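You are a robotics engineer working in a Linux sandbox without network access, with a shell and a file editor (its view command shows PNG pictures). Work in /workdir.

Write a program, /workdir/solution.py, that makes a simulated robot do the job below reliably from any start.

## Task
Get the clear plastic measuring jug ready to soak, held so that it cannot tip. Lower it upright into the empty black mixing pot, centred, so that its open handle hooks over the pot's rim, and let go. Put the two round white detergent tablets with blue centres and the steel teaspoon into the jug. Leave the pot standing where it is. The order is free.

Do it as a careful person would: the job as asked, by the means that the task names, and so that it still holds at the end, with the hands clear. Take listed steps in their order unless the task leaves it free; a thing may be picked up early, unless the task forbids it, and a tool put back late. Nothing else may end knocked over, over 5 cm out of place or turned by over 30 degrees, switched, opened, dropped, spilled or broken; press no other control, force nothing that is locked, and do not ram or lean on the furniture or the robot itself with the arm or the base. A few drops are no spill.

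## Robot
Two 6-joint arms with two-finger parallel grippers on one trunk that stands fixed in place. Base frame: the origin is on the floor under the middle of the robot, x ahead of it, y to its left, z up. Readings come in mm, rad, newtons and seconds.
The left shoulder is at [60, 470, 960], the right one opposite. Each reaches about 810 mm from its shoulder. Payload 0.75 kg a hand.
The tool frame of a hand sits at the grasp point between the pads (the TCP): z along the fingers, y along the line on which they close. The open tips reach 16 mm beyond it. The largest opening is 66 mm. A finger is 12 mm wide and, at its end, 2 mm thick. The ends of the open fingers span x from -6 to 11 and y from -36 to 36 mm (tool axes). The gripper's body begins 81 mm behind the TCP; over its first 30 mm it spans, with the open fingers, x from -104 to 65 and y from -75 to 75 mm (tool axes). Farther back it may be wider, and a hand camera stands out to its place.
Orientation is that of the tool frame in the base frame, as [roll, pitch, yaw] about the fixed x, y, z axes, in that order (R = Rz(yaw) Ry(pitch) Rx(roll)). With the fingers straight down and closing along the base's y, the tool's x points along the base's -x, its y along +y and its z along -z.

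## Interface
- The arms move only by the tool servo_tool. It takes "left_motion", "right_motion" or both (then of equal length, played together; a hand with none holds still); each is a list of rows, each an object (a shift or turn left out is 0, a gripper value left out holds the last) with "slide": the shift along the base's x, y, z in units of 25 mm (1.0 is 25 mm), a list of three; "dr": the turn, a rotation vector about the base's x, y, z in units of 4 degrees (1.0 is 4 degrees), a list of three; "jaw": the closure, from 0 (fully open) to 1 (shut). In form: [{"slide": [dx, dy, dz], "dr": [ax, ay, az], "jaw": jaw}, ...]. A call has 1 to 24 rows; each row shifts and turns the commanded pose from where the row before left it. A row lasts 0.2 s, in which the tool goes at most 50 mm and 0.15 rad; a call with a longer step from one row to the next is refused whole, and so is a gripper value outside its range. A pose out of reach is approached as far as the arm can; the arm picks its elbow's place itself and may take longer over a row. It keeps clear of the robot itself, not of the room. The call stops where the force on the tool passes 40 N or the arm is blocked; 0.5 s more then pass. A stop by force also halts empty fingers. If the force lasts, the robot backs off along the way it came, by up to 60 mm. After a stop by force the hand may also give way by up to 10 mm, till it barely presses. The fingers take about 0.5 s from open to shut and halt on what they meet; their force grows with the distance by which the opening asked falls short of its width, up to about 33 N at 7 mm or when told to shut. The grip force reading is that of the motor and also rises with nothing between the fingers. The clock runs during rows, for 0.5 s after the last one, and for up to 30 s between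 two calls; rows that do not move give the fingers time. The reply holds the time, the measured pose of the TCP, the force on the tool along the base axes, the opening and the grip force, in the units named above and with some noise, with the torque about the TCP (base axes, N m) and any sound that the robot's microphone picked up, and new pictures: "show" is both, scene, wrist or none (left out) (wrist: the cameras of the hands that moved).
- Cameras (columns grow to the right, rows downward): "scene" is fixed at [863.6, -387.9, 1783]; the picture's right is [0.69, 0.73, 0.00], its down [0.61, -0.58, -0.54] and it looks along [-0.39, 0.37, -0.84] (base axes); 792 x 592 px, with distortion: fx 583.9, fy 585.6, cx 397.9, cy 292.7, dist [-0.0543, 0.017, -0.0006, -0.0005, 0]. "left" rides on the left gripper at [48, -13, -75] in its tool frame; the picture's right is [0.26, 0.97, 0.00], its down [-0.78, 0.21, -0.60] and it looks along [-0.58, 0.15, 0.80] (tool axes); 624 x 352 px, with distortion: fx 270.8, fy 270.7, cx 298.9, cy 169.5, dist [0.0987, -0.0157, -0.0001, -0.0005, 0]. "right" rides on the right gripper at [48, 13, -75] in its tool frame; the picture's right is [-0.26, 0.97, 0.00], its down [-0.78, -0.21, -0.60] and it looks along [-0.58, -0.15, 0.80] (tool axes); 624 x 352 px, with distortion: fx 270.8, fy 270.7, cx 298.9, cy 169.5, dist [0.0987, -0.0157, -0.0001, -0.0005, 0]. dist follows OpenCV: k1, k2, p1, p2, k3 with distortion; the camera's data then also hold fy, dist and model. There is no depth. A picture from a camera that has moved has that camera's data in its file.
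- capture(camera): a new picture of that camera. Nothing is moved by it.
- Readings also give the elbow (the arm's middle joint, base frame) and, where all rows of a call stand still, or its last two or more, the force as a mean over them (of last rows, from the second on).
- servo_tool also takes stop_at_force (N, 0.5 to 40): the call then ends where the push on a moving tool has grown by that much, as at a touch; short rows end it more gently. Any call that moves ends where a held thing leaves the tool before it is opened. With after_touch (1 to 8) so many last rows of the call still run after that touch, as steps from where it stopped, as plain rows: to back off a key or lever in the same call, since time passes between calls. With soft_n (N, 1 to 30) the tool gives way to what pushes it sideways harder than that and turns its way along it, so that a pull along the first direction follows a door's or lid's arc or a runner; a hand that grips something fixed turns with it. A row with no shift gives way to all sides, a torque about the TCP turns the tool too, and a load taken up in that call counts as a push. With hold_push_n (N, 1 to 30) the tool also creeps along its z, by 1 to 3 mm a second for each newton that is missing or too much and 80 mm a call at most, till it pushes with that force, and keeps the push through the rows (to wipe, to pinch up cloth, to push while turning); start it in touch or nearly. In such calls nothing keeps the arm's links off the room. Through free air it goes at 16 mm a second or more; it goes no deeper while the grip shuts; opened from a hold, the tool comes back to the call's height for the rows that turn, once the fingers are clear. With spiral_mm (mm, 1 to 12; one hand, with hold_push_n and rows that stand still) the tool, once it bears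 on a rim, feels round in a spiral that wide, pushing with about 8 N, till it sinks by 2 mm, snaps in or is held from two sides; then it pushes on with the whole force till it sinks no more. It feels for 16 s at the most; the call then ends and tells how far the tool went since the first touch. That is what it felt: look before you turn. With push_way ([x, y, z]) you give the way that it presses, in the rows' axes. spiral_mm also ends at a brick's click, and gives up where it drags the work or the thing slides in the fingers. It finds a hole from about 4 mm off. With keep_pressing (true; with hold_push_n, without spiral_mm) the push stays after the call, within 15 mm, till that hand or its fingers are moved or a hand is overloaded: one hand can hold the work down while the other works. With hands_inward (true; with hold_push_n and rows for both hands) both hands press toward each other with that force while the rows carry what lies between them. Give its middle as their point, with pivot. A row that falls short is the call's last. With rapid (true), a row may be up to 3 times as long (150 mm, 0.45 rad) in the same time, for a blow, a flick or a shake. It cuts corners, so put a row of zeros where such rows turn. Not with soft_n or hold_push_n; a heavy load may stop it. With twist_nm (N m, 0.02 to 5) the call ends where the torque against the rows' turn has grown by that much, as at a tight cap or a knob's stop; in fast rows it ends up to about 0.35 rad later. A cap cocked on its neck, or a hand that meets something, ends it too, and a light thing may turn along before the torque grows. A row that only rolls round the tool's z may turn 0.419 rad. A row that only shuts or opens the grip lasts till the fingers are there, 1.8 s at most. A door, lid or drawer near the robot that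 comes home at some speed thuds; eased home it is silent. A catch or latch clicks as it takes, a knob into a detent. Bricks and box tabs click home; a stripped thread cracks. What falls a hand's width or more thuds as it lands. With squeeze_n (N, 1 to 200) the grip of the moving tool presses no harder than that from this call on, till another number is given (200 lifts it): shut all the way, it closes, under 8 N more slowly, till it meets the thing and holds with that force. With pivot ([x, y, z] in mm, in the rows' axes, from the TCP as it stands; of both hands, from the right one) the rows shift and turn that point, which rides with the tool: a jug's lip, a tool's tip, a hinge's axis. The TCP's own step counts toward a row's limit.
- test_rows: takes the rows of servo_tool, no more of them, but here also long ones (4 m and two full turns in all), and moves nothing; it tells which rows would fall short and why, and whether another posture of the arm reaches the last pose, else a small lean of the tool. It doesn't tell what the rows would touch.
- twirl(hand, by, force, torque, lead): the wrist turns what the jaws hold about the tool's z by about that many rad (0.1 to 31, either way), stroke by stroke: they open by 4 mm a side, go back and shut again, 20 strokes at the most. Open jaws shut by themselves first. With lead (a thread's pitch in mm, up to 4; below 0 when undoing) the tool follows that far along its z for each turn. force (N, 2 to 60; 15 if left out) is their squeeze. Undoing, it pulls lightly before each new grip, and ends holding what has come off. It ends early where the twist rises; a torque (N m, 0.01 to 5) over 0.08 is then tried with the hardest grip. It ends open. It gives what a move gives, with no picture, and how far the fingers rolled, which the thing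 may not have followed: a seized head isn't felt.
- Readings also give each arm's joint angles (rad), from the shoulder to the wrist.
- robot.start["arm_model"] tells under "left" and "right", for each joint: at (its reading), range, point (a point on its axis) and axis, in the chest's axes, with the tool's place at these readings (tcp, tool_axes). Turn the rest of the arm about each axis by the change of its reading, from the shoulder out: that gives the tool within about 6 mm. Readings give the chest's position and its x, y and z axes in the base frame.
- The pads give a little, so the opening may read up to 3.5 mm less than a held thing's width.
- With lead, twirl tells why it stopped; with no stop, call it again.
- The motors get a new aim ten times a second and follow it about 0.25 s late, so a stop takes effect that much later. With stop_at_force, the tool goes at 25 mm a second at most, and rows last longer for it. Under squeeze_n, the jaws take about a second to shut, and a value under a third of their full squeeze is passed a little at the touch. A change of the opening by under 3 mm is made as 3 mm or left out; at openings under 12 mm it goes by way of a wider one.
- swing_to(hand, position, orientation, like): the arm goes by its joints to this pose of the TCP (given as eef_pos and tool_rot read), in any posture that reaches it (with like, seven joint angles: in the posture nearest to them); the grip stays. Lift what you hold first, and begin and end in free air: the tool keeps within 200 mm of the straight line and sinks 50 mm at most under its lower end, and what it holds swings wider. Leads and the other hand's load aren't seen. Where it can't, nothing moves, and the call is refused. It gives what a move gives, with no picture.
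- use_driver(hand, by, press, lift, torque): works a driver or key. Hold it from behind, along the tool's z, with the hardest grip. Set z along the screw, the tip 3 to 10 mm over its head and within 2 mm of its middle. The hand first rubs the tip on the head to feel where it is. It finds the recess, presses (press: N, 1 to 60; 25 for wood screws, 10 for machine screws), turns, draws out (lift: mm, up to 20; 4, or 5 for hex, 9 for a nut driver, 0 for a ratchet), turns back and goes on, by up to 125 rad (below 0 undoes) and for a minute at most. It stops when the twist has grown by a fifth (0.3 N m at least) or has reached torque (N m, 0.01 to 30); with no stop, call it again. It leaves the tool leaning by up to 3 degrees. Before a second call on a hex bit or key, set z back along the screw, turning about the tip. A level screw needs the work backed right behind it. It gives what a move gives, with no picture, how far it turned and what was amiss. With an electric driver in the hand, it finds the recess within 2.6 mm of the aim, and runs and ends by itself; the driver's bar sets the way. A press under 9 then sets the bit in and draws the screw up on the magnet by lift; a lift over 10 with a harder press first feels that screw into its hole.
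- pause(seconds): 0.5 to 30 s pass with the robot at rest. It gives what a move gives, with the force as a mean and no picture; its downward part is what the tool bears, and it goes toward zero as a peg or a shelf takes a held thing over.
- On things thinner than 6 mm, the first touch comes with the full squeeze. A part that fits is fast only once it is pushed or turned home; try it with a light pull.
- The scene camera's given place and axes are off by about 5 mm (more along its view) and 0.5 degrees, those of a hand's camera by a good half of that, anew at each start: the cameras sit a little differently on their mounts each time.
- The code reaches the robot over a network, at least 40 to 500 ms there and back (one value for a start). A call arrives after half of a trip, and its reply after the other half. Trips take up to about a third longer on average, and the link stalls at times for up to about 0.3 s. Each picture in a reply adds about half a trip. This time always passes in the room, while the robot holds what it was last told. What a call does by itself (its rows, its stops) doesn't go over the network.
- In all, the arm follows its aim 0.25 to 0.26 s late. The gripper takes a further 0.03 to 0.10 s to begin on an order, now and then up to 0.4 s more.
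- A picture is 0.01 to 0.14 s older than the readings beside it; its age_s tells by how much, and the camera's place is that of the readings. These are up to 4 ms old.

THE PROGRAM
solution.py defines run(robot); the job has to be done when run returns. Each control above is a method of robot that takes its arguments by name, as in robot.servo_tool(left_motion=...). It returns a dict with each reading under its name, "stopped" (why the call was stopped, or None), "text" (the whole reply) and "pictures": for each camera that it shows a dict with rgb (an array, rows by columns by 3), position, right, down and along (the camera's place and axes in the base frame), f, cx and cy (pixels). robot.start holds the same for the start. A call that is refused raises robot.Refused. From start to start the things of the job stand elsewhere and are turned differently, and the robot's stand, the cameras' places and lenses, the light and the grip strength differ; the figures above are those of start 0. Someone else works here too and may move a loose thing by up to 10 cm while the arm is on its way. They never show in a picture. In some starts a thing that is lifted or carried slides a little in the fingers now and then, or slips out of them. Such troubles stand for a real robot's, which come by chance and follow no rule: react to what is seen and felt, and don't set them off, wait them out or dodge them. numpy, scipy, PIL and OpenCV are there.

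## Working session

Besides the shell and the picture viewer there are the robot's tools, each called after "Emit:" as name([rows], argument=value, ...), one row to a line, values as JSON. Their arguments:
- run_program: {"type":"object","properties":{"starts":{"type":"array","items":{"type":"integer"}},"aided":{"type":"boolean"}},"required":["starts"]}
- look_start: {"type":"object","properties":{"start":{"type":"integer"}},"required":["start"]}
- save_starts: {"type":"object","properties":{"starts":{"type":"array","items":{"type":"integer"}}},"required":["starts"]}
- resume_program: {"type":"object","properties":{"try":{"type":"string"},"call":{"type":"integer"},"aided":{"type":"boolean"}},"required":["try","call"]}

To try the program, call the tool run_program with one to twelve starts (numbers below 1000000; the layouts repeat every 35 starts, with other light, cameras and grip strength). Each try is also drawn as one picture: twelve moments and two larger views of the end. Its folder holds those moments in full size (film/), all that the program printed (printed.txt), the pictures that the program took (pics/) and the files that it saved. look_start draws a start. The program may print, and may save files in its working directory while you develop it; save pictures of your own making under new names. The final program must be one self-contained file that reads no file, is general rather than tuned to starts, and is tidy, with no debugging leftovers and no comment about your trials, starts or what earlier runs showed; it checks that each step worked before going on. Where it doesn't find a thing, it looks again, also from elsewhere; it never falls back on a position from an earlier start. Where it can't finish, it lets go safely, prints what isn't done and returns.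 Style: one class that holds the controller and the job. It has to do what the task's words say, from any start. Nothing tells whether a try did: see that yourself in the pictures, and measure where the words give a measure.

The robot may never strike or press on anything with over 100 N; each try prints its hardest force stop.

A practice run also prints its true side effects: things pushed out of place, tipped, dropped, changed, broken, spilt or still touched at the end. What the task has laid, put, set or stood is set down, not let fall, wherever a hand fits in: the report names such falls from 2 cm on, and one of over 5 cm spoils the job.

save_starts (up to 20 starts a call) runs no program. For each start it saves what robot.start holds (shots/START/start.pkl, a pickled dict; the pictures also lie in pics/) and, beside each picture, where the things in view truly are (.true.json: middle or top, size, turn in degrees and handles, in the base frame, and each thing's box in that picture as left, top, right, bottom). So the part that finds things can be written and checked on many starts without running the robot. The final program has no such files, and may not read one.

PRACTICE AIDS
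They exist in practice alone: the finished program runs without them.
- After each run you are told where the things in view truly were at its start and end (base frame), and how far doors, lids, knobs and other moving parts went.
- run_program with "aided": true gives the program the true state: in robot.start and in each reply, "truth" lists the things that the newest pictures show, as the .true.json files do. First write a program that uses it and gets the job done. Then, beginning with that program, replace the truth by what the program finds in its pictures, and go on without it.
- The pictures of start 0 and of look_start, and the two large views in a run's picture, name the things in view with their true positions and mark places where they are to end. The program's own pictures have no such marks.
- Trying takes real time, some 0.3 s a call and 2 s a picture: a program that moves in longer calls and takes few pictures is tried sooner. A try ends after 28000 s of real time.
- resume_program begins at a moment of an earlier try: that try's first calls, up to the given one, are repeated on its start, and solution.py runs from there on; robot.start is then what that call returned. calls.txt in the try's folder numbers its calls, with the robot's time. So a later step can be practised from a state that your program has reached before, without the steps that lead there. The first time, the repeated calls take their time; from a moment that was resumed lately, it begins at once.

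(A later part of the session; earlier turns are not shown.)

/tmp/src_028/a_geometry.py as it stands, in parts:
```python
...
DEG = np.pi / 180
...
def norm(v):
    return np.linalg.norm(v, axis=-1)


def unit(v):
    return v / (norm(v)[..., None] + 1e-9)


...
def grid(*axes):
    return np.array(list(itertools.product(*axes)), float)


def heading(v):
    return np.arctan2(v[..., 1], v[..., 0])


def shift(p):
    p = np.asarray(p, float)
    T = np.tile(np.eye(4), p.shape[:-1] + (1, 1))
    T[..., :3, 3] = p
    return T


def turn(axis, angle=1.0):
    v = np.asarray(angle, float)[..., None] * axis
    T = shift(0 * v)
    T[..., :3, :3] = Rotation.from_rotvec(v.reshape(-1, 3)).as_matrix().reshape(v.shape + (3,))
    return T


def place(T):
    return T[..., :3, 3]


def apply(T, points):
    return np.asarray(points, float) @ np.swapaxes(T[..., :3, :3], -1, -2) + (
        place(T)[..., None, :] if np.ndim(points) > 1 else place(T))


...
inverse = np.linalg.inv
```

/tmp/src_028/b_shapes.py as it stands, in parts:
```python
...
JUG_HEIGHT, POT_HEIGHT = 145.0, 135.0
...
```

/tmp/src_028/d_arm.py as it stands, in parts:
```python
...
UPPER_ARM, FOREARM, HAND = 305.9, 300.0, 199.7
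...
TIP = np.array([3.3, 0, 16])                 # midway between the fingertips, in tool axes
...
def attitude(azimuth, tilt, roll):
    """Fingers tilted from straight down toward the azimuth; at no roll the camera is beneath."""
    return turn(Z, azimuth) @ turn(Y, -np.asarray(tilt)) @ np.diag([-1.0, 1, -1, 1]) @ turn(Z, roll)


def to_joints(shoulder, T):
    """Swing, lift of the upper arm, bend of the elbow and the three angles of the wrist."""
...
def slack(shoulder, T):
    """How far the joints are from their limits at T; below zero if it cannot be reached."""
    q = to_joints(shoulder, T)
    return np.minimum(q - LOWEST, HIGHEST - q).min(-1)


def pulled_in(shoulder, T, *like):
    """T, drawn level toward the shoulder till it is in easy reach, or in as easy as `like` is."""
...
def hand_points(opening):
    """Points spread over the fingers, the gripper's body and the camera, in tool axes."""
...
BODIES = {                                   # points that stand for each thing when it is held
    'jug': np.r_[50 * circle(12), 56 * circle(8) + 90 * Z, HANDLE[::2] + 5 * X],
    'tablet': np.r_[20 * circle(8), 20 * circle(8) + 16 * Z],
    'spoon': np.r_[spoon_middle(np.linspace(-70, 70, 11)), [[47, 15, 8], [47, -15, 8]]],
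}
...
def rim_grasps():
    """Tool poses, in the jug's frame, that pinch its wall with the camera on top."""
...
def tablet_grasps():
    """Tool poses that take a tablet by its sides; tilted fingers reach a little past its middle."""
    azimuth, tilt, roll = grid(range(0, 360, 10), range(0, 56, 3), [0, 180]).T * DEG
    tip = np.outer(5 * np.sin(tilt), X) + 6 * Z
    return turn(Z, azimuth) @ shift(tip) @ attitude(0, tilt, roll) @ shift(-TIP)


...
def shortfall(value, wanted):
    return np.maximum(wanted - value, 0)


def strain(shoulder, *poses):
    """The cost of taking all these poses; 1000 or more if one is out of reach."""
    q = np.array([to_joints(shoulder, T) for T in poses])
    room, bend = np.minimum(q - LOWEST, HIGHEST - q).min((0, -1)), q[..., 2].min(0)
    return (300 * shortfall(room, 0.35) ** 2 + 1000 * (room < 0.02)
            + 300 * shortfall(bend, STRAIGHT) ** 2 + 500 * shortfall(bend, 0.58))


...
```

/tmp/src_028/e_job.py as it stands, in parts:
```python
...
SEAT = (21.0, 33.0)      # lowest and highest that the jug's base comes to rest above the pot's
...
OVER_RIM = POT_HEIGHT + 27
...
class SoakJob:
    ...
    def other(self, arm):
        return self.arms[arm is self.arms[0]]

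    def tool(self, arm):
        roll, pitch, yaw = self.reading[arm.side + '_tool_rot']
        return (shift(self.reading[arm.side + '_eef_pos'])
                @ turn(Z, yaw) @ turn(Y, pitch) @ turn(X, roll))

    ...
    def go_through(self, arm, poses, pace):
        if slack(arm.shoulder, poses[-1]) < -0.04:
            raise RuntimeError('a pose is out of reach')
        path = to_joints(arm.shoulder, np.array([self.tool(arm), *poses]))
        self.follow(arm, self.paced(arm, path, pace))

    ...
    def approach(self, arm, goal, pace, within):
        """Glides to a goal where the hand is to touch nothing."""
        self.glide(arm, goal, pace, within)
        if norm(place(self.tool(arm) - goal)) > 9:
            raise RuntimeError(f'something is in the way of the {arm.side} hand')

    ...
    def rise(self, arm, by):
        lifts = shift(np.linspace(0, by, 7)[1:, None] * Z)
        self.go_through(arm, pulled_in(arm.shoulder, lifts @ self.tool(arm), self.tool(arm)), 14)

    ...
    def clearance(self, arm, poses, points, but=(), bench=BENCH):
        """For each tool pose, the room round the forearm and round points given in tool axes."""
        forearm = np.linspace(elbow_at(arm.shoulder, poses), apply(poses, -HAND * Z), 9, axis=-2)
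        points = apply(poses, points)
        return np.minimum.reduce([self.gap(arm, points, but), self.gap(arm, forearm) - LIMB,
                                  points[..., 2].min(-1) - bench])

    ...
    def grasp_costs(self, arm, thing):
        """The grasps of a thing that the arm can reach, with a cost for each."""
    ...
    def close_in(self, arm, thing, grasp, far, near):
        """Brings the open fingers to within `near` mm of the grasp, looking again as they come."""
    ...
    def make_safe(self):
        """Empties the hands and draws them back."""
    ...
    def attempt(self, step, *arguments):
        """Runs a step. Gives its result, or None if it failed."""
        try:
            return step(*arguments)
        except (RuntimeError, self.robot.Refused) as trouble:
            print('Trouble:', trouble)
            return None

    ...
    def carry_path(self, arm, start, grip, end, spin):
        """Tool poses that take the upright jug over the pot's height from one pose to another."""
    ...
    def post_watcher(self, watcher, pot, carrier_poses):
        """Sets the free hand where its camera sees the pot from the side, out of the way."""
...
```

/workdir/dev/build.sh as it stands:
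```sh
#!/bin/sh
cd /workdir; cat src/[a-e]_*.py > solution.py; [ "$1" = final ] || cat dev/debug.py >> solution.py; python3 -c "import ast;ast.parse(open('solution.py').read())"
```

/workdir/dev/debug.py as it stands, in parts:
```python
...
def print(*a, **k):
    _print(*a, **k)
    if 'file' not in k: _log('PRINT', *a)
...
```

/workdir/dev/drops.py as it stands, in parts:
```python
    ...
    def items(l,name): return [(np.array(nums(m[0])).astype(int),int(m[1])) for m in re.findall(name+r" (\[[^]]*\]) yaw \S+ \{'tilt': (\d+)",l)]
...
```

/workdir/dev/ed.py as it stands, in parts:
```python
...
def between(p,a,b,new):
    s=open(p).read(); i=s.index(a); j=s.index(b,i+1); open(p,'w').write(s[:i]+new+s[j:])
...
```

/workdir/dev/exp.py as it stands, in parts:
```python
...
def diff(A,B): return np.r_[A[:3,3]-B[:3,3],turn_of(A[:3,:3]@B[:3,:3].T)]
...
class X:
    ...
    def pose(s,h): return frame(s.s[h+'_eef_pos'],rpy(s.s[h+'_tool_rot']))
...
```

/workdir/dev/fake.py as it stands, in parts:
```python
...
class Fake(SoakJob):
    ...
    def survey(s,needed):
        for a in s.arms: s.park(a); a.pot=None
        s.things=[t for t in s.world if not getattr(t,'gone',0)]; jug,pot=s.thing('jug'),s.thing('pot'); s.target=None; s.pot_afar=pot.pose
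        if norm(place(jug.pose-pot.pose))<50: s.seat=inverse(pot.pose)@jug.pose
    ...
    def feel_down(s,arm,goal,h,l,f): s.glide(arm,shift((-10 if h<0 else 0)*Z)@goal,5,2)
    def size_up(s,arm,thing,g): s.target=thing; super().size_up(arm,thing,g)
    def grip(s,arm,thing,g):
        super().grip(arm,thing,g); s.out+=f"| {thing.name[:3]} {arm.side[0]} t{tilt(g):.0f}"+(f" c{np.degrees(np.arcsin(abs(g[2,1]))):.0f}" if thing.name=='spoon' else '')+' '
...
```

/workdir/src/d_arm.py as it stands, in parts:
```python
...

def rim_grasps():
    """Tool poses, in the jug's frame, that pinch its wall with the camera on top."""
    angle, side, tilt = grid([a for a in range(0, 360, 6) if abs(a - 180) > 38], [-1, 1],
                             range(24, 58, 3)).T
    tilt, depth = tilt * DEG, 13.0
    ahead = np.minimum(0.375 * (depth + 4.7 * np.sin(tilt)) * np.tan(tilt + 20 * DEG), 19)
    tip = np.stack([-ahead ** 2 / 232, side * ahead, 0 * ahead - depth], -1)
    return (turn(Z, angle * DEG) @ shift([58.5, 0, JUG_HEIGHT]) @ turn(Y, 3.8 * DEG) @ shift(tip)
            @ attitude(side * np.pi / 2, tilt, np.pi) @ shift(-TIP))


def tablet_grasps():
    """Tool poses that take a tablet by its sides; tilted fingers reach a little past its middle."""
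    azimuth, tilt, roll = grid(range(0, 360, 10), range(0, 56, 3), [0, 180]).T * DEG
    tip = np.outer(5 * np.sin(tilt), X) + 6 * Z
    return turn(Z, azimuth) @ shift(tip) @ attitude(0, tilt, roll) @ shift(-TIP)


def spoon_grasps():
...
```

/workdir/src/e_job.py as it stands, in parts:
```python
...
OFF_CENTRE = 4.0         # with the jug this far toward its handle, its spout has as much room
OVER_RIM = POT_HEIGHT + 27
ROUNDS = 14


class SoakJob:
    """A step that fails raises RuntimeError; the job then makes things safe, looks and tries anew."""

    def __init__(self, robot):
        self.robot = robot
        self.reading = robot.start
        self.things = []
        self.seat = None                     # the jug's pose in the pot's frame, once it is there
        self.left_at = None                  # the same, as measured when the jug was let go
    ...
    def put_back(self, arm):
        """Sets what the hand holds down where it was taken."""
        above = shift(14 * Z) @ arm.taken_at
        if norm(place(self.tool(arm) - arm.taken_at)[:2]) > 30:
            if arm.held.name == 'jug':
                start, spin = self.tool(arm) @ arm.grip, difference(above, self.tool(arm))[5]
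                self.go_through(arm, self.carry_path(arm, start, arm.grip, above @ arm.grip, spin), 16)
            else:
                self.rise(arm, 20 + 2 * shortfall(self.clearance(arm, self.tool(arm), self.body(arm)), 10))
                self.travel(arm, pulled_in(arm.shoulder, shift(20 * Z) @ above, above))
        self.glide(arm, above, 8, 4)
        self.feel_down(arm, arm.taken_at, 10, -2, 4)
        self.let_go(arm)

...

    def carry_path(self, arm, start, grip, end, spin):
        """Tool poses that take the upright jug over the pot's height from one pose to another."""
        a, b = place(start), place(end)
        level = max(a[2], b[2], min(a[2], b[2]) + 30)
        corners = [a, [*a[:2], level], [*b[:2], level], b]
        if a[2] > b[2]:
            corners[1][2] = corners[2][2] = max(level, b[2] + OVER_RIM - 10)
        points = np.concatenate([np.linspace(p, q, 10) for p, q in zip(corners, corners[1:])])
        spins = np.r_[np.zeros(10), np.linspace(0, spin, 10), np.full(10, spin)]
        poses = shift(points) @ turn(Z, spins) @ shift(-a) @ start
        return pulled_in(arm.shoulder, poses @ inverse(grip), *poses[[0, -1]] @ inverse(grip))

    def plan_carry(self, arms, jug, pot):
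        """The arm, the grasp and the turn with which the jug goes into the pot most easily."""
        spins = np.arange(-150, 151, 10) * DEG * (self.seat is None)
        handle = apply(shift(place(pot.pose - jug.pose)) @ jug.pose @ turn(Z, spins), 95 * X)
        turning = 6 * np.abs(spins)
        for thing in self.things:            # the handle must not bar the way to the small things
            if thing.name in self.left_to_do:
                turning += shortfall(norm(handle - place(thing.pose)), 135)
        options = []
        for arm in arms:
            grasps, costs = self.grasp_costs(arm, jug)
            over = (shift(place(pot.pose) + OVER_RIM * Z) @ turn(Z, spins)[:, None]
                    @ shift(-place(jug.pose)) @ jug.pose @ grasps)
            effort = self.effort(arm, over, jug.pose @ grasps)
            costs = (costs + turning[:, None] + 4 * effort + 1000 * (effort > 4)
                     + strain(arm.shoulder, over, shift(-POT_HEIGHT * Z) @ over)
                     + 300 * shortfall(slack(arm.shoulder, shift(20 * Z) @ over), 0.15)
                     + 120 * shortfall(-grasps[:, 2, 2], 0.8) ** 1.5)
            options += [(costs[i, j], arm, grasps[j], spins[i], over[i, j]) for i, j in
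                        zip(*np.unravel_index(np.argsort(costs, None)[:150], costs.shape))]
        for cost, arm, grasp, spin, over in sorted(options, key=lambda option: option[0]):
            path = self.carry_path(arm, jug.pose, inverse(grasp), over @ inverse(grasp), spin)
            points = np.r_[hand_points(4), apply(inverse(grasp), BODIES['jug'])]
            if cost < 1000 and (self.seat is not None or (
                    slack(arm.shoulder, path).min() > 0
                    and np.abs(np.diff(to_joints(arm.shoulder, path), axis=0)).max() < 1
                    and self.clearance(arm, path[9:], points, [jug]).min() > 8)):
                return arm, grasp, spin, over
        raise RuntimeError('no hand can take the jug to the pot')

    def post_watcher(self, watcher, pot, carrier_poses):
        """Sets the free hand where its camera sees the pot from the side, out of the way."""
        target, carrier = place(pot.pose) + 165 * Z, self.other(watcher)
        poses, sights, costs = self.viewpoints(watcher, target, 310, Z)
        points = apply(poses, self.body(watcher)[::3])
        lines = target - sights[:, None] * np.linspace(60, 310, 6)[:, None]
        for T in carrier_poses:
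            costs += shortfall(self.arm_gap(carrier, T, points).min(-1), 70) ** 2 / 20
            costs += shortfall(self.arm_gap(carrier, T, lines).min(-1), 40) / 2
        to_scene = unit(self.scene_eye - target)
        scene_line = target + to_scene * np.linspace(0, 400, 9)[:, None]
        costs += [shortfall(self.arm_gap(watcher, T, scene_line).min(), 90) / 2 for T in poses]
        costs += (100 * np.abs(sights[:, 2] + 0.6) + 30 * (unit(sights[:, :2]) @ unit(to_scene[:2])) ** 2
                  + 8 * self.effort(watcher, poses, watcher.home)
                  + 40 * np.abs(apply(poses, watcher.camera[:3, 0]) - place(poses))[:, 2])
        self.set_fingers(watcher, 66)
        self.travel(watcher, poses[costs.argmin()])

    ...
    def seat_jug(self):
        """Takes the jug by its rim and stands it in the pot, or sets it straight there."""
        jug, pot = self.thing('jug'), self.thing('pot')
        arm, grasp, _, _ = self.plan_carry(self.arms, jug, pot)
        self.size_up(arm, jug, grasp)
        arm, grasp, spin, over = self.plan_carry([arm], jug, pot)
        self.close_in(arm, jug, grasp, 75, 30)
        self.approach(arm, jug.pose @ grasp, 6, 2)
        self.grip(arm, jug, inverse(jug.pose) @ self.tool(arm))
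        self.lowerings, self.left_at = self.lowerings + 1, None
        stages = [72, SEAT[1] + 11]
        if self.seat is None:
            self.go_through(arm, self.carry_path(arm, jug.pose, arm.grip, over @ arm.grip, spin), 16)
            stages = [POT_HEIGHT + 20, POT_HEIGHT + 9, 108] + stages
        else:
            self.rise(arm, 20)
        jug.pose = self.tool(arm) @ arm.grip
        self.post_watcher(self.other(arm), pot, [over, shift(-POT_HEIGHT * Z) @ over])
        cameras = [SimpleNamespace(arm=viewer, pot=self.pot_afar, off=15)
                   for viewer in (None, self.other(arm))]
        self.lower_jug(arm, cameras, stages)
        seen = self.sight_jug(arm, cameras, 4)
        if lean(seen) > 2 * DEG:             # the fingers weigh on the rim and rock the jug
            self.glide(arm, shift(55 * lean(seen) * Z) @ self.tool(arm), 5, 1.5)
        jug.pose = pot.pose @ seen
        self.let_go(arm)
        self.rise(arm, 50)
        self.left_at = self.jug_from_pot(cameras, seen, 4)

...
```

```bash
cd /workdir && cat > /tmp/e3.py <<'EOF'
import sys; sys.path.insert(0,'dev'); from ed import *
between(A,'def rim_grasps():','def tablet_grasps():','''def rim_grasps():
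    """Tool poses, in the jug's frame, that pinch its wall with the camera on top.

    The fingers go no deeper than their lower edges can follow the curve of the wall.
    """
    angle, side, tilt, depth = grid(range(0, 360, 6), [-1, 1], range(24, 58, 3), [13, 25]).T
    off_spout = np.abs(angle - 6 * side - 180) > 44
    angle, tilt = angle * DEG, tilt * DEG
    corner, slope = 4.7 * np.sin(tilt), np.tan(tilt + 20 * DEG)
    depth = np.clip(46 / slope - corner, 12, depth)
    ahead = np.minimum(0.375 * (depth + corner) * slope, 19)
    tip = np.stack([-ahead ** 2 / 232, side * ahead, -depth], -1)
    poses = (turn(Z, angle) @ shift([58.5, 0, JUG_HEIGHT]) @ turn(Y, 3.8 * DEG) @ shift(tip)
             @ attitude(side * np.pi / 2, tilt, np.pi) @ shift(-TIP))
    return np.unique(poses[off_spout], axis=0)


''')
between(J,'    def plan_carry(self','    def post_watcher(','''    def carry(self, arm, grip, spin):
        """The way to the pot: low over the bench as far as is safe, then up and over the rim.

        Gives both parts. With no spin given, the second is left out.
        """
        jug, pot = self.thing('jug'), self.thing('pot')
        taken = jug.pose @ inverse(grip)
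        way = np.linspace(0, 1, 25)[:, None] * place(pot.pose - jug.pose) * [1, 1, 0]
        low = pulled_in(arm.shoulder, shift(way + SKIM * Z) @ taken, taken)
        barred = self.clearance(arm, low, laden_hand(grip), [jug], bench=0) < 35
        low = low[:max(barred.argmax(), 1)]
        if spin is None:
            return low, low[-1:]
        return low, self.over_rim(arm, low[-1] @ grip, grip, over_pot(jug, pot, spin), spin)

    def carry_options(self, arm, jug, pot):
        """Costs, grasps and turns for taking the jug into the pot, or (no turn) just nearer to it."""
        spins = np.arange(-150, 151, 10) * DEG * (self.seat is None)
        ends = over_pot(jug, pot, spins)
        turning = 6 * np.abs(spins)
        for thing in self.things:            # the handle must not bar the way to the small things
            if thing.name in self.left_to_do:
                turning += shortfall(norm(place(ends @ shift(95 * X) - thing.pose)[:, :2]), 135)
        grasps, costs = self.grasp_costs(arm, jug)
        poses, over = jug.pose @ grasps, ends[:, None] @ grasps
        # A jug that slips swings toward the pinched side, and on the near side the bench ends.
        costs += 40 * shortfall(unit(place(poses - jug.pose)[:, :2])[:, 0], 0.3)
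        costs += 1.5 * (apply(grasps, TIP)[:, 2] - 120) + 120 * shortfall(-grasps[:, 2, 2], 0.8) ** 1.5
        effort = self.effort(arm, over, poses)
        direct = (costs + turning[:, None] + 4 * effort + 1000 * (effort > 4)
                  + strain(arm.shoulder, over, shift(-POT_HEIGHT * Z) @ over)
                  + 300 * shortfall(slack(arm.shoulder, shift(20 * Z) @ over), 0.15))
        best = zip(*np.unravel_index(np.argsort(direct, None)[:150], direct.shape))
        way = place(pot.pose - jug.pose)
        nearer = costs + 130 + strain(arm.shoulder, shift(way - 175 * unit(way)) @ poses)
        return ([(direct[i, j], arm, grasps[j], spins[i]) for i, j in best]
                + [(nearer[j], arm, grasps[j], None) for j in np.argsort(nearer)[:20]])

    def plan_carry(self, arms, jug, pot):
        """The arm, the grasp and the turn of the easiest option that proves to be possible."""
        options = [option for arm in arms for option in self.carry_options(arm, jug, pot)]
        for cost, arm, grasp, spin in sorted(options, key=lambda option: option[0]):
            low, high = self.carry(arm, inverse(grasp), spin)
            path = np.r_[low, high]
            possible = self.seat is not None or (
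                slack(arm.shoulder, path).min() > 0
                and np.abs(np.diff(to_joints(arm.shoulder, path), axis=0)).max() < 1
                and self.clearance(arm, high, laden_hand(inverse(grasp)), [jug]).min() > 8)
            if cost < 1000 and possible and (spin is not None or norm(place(low[-1] - low[0])) > 30):
                return arm, grasp, spin
        raise RuntimeError('no hand can take the jug to the pot')

''')
sub(J,'self.carry_path(arm, start,','self.over_rim(arm, start,')
sub(J,'def carry_path(self','def over_rim(self')
sub(J,"""OVER_RIM = POT_HEIGHT + 27
""","""OVER_RIM = POT_HEIGHT + 27
SKIM = 30.0              # how high the jug is carried where nothing is in its way
""")
sub(J,"""class SoakJob:""",'''def over_pot(jug, pot, spin):
    """The jug's pose over the middle of the pot, turned by so much from how it stands."""
    return shift(place(pot.pose) + OVER_RIM * Z) @ turn(Z, spin) @ shift(-place(jug.pose)) @ jug.pose


def laden_hand(grip):
    """Points on the hand and on the jug that it holds, in tool axes."""
    return np.r_[hand_points(4), apply(grip, BODIES['jug'])]


class SoakJob:''')
between(J,"        arm, grasp, _, _ = self.plan_carry(self.arms","        cameras = [SimpleNamespace",'''        arm, grasp, _ = self.plan_carry(self.arms, jug, pot)
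        self.size_up(arm, jug, grasp)
        arm, grasp, spin = self.plan_carry([arm], jug, pot)
        self.close_in(arm, jug, grasp, 75, 30 + (JUG_HEIGHT - 13 - apply(grasp, TIP)[2]))
        self.approach(arm, jug.pose @ grasp, 6, 2)
        self.grip(arm, jug, inverse(jug.pose) @ self.tool(arm))
        stages = [72, SEAT[1] + 11]
        if self.seat is None:
            low, high = self.carry(arm, arm.grip, spin)
            arm.taken_at = shift(-SKIM * Z) @ low[-1]
            self.go_through(arm, np.r_[low, high], 16)
            if spin is None:                 # it is set down for the other hand to take it on
                return self.make_safe()
            stages = [POT_HEIGHT + 20, POT_HEIGHT + 9, 108] + stages
        else:
            self.rise(arm, 20)
        self.lowerings, self.left_at = self.lowerings + 1, None
        jug.pose = self.tool(arm) @ arm.grip
        over = over_pot(jug, pot, 0) @ inverse(arm.grip)
        self.post_watcher(self.other(arm), pot, [over, shift(-POT_HEIGHT * Z) @ over])
''')
sub(J,"""        self.feel_down(arm, arm.taken_at, 10, -2, 4)
""","""        self.feel_down(arm, arm.taken_at, 10, -8, 4)
        arm.held.pose = self.tool(arm) @ arm.grip
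""")
EOF
python3 /tmp/e3.py && sh dev/build.sh && cat > dev/fcarry.py <<'EOF'
"""per layout: jug carry plans (true poses). usage: a b [seed: jug or pot moved]"""
import sys
exec(open('/workdir/dev/fake.py').read().split("if __name__")[0])
for i in range(int(sys.argv[1]),int(sys.argv[2])):
    j=Fake(i); j.survey({}); jug,pot=j.thing('jug'),j.thing('pot'); t0=time.time()
    a,g,spin=j.plan_carry(j.arms,jug,pot); low,high=j.carry(a,inverse(g),spin)
    w=lambda T:norm(apply(T,-HAND*Z)-a.shoulder)
    print(f"{i:2d} {a.side[0]} t{tilt(g):.0f} d{145-apply(g,TIP)[2]:.0f} pinch{heading(place(jug.pose@g-jug.pose))/DEG:.0f} s{'None' if spin is None else round(spin/DEG)} low{norm(place(low[-1]-low[0])):.0f} w{w(jug.pose@g):.0f},{w(high[-1]):.0f} sl{slack(a.shoulder,np.r_[low,high]).min():.2f} {time.time()-t0:.0f}s",end=' ;' if i%2==0 else '\n',flush=True)
EOF
(python3 dev/fcarry.py 0 18 > /tmp/a.txt &  python3 dev/fcarry.py 18 35 > /tmp/b.txt; wait); cat /tmp/a.txt /tmp/b.txt
```

```text
 0 l t39 d25 pinch88 s0 low30 w490,553 sl0.51 0s ; 1 l t42 d21 pinch66 s-10 low58 w505,575 sl0.30 0s
 2 l t36 d25 pinch77 s20 low34 w425,549 sl0.37 0s ; 3 l t36 d25 pinch75 s-10 low57 w545,555 sl0.32 0s
 4 l t36 d25 pinch79 s0 low35 w539,553 sl0.34 0s ; 5 r t57 d12 pinch131 s-20 low0 w577,496 sl0.12 0s
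 6 l t39 d25 pinch14 s0 low25 w544,553 sl0.40 0s ; 7 l t48 d15 pinch98 s-40 low70 w414,572 sl0.39 0s
 8 l t45 d13 pinch71 s-10 low70 w426,576 sl0.11 0s ; 9 l t42 d21 pinch73 s-10 low73 w507,561 sl0.27 0s
10 l t57 d12 pinch116 s-50 low57 w446,561 sl0.53 0s ;11 r t54 d12 pinch-68 s-10 low0 w578,463 sl0.30 0s
12 l t36 d25 pinch88 s50 low9 w468,500 sl0.23 0s ;13 l t45 d18 pinch61 s0 low56 w442,581 sl0.14 0s
14 l t36 d25 pinch78 s0 low29 w541,543 sl0.39 0s ;15 l t45 d18 pinch74 s-10 low34 w506,574 sl0.30 0s
16 l t36 d25 pinch39 s-30 low85 w552,546 sl0.15 0s ;17 l t39 d25 pinch100 s-30 low43 w430,559 sl0.55 0s
18 l t57 d12 pinch77 s-20 low25 w468,570 sl0.29 0s ;19 l t54 d12 pinch-93 s-40 low0 w521,579 sl0.18 0s
20 l t39 d25 pinch85 s-20 low57 w539,564 sl0.43 0s ;21 l t36 d25 pinch93 s-20 low71 w535,555 sl0.43 0s
22 l t57 d12 pinch85 s-30 low58 w422,580 sl0.28 0s ;23 l t57 d12 pinch36 s-10 low55 w467,581 sl0.18 0s
24 l t45 d18 pinch127 s-70 low10 w522,569 sl0.37 0s ;25 l t39 d25 pinch25 s-10 low59 w542,568 sl0.31 0s
26 l t42 d21 pinch70 s-10 low16 w472,574 sl0.33 0s ;27 l t54 d12 pinch76 s-20 low44 w534,570 sl0.37 0s
28 l t45 d18 pinch70 s10 low45 w476,575 sl0.23 0s ;29 l t36 d25 pinch74 s0 low7 w480,547 sl0.32 0s
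30 l t45 d18 pinch26 s0 low35 w526,561 sl0.22 0s ;31 l t51 d12 pinch3 s20 low68 w483,565 sl0.26 1s
32 r t54 d12 pinch-70 s-10 low0 w574,479 sl0.35 0s ;33 l t57 d12 pinch-64 s-60 low0 w505,566 sl0.37 0s
34 l t36 d25 pinch10 s0 low77 w542,555 sl0.39 0s ;
```

```bash
cd /workdir && cat > /tmp/e4.py <<'EOF'
import sys; sys.path.insert(0,'dev'); from ed import *
sub(J,"""                  + strain(arm.shoulder, over, shift(-POT_HEIGHT * Z) @ over)
                  + 300 * shortfall(slack(arm.shoulder, shift(20 * Z) @ over), 0.15))
""","""                  + strain(arm.shoulder, over, shift(-POT_HEIGHT * Z) @ over)
                  + np.minimum(strain(arm.shoulder, shift(20 * Z) @ over), 200))
""")
sub(J,"nearer = costs + 130 +","nearer = costs + 150 +")
EOF
python3 /tmp/e4.py && sh dev/build.sh; (python3 dev/fcarry.py 0 18 > /tmp/a.txt &  python3 dev/fcarry.py 18 35 > /tmp/b.txt; wait); cat /tmp/a.txt /tmp/b.txt | sed 's/ [01]s//g; s/pinch/p/g'
cat > /tmp/t.py <<'EOF'
import sys
exec(open('/workdir/dev/fake.py').read().split("if __name__")[0])
import builtins
for i,dj,dp in ((5,(70,15),(0,0)),(5,(110,120),(0,0)),(11,(40,70),(0,0)),(32,(60,60),(0,0)),(22,(0,0),(20,-80)),(10,(0,0),(60,-70)),(18,(50,50),(20,-50))):
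    j=Fake(i); msgs=[]; print=lambda *a: msgs.append(' '.join(map(str,a)))
    for t in j.world:
        if t.name=='jug': t.pose=shift([*dj,0])@t.pose
        if t.name=='pot': t.pose=shift([*dp,0])@t.pose
    for _ in range(3):
        j.survey({})
        if j.seat is not None: break
        j.attempt(j.seat_jug)
    builtins.print(i,j.out,j.seat is not None,msgs,{k:(int(v),w) for k,(v,w) in j.worst.items() if k in('bend','things')})
EOF
python3 /tmp/t.py
```

```text
 0 l t39 d25 p88 s-10 low30 w490,543 sl0.51 ; 1 l t48 d13 p75 s-20 low58 w486,557 sl0.34
 2 l t36 d25 p77 s10 low34 w425,537 sl0.37 ; 3 l t39 d25 p73 s-10 low57 w536,546 sl0.36
 4 l t39 d25 p77 s-10 low35 w530,541 sl0.36 ; 5 r t57 d12 p131 s-20 low0 w577,496 sl0.12
 6 l t39 d25 p14 s0 low25 w544,553 sl0.40 ; 7 l t57 d12 p97 s-30 low70 w396,552 sl0.53
 8 l t57 d12 p120 s-50 low70 w459,551 sl0.49 ; 9 l t45 d18 p73 s-10 low73 w498,553 sl0.32
10 l t57 d12 p116 s-50 low57 w446,561 sl0.53 ;11 r t54 d12 p-68 s-10 low0 w578,463 sl0.30
12 l t36 d25 p88 s40 low9 w468,485 sl0.23 ;13 l t57 d12 p79 s-10 low56 w409,557 sl0.26
14 l t39 d25 p76 s0 low29 w533,536 sl0.41 ;15 l t54 d12 p86 s-20 low34 w485,550 sl0.36
16 l t39 d25 p31 s-20 low85 w555,531 sl0.28 ;17 l t39 d25 p100 s-40 low43 w430,557 sl0.43
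18 l t57 d12 p83 s-30 low25 w473,569 sl0.41 ;19 l t57 d12 p-153 s-30 low57 w449,559 sl0.22
20 l t42 d21 p86 s-20 low57 w530,556 sl0.43 ;21 l t39 d25 p91 s-20 low61 w528,547 sl0.43
22 l t39 d25 p72 sNone low58 w468,495 sl0.32 ;23 l t57 d12 p-160 s-10 low55 w433,561 sl0.34
24 l t54 d12 p127 s-60 low0 w517,549 sl0.43 ;25 l t45 d18 p26 s-10 low59 w527,551 sl0.38
26 l t48 d15 p77 s-20 low16 w456,557 sl0.34 ;27 l t57 d12 p76 s-20 low44 w527,561 sl0.31
28 l t57 d12 p10 s10 low45 w561,562 sl0.40 ;29 l t36 d25 p74 s-10 low7 w480,544 sl0.32
30 l t39 d25 p97 s-30 low35 w467,550 sl0.50 ;31 l t54 d12 p32 s-10 low68 w398,556 sl0.26
32 r t54 d12 p-70 s-10 low0 w574,479 sl0.35 ;33 l t57 d12 p-64 s-60 low0 w505,566 sl0.37
34 l t39 d25 p8 s0 low77 w536,546 sl0.42 ;5 | jug l t36 | jug l t57  True [] {'things': (20, 'go_through/glide/jug'), 'bend': (34, 'go_through/seat_jug/jug')}
5 | jug l t36 | jug l t57  True [] {'things': (20, 'go_through/glide/jug'), 'bend': (34, 'go_through/seat_jug/jug')}
11 | jug l t39  False ['Trouble: no hand can take the jug to the pot', 'Trouble: no hand can take the jug to the pot'] {'things': (90, 'go_through/glide/jug'), 'bend': (94, 'go_through/rise/jug')}
32 | jug l t36 | jug r t57  True [] {'things': (8, 'go_through/glide/jug'), 'bend': (67, 'go_through/seat_jug/jug')}
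22 | jug l t39 | jug r t42  True [] {'things': (10, 'go_through/glide/jug'), 'bend': (67, 'go_through/seat_jug/jug')}
10 | jug l t36 | jug r t57  True [] {'things': (20, 'go_through/glide/jug'), 'bend': (57, 'travel/post_watcher/jug')}
18 | jug l t39 | jug r t57  True [] {'things': (20, 'go_through/glide/jug'), 'bend': (67, 'go_through/seat_jug/jug')}
```

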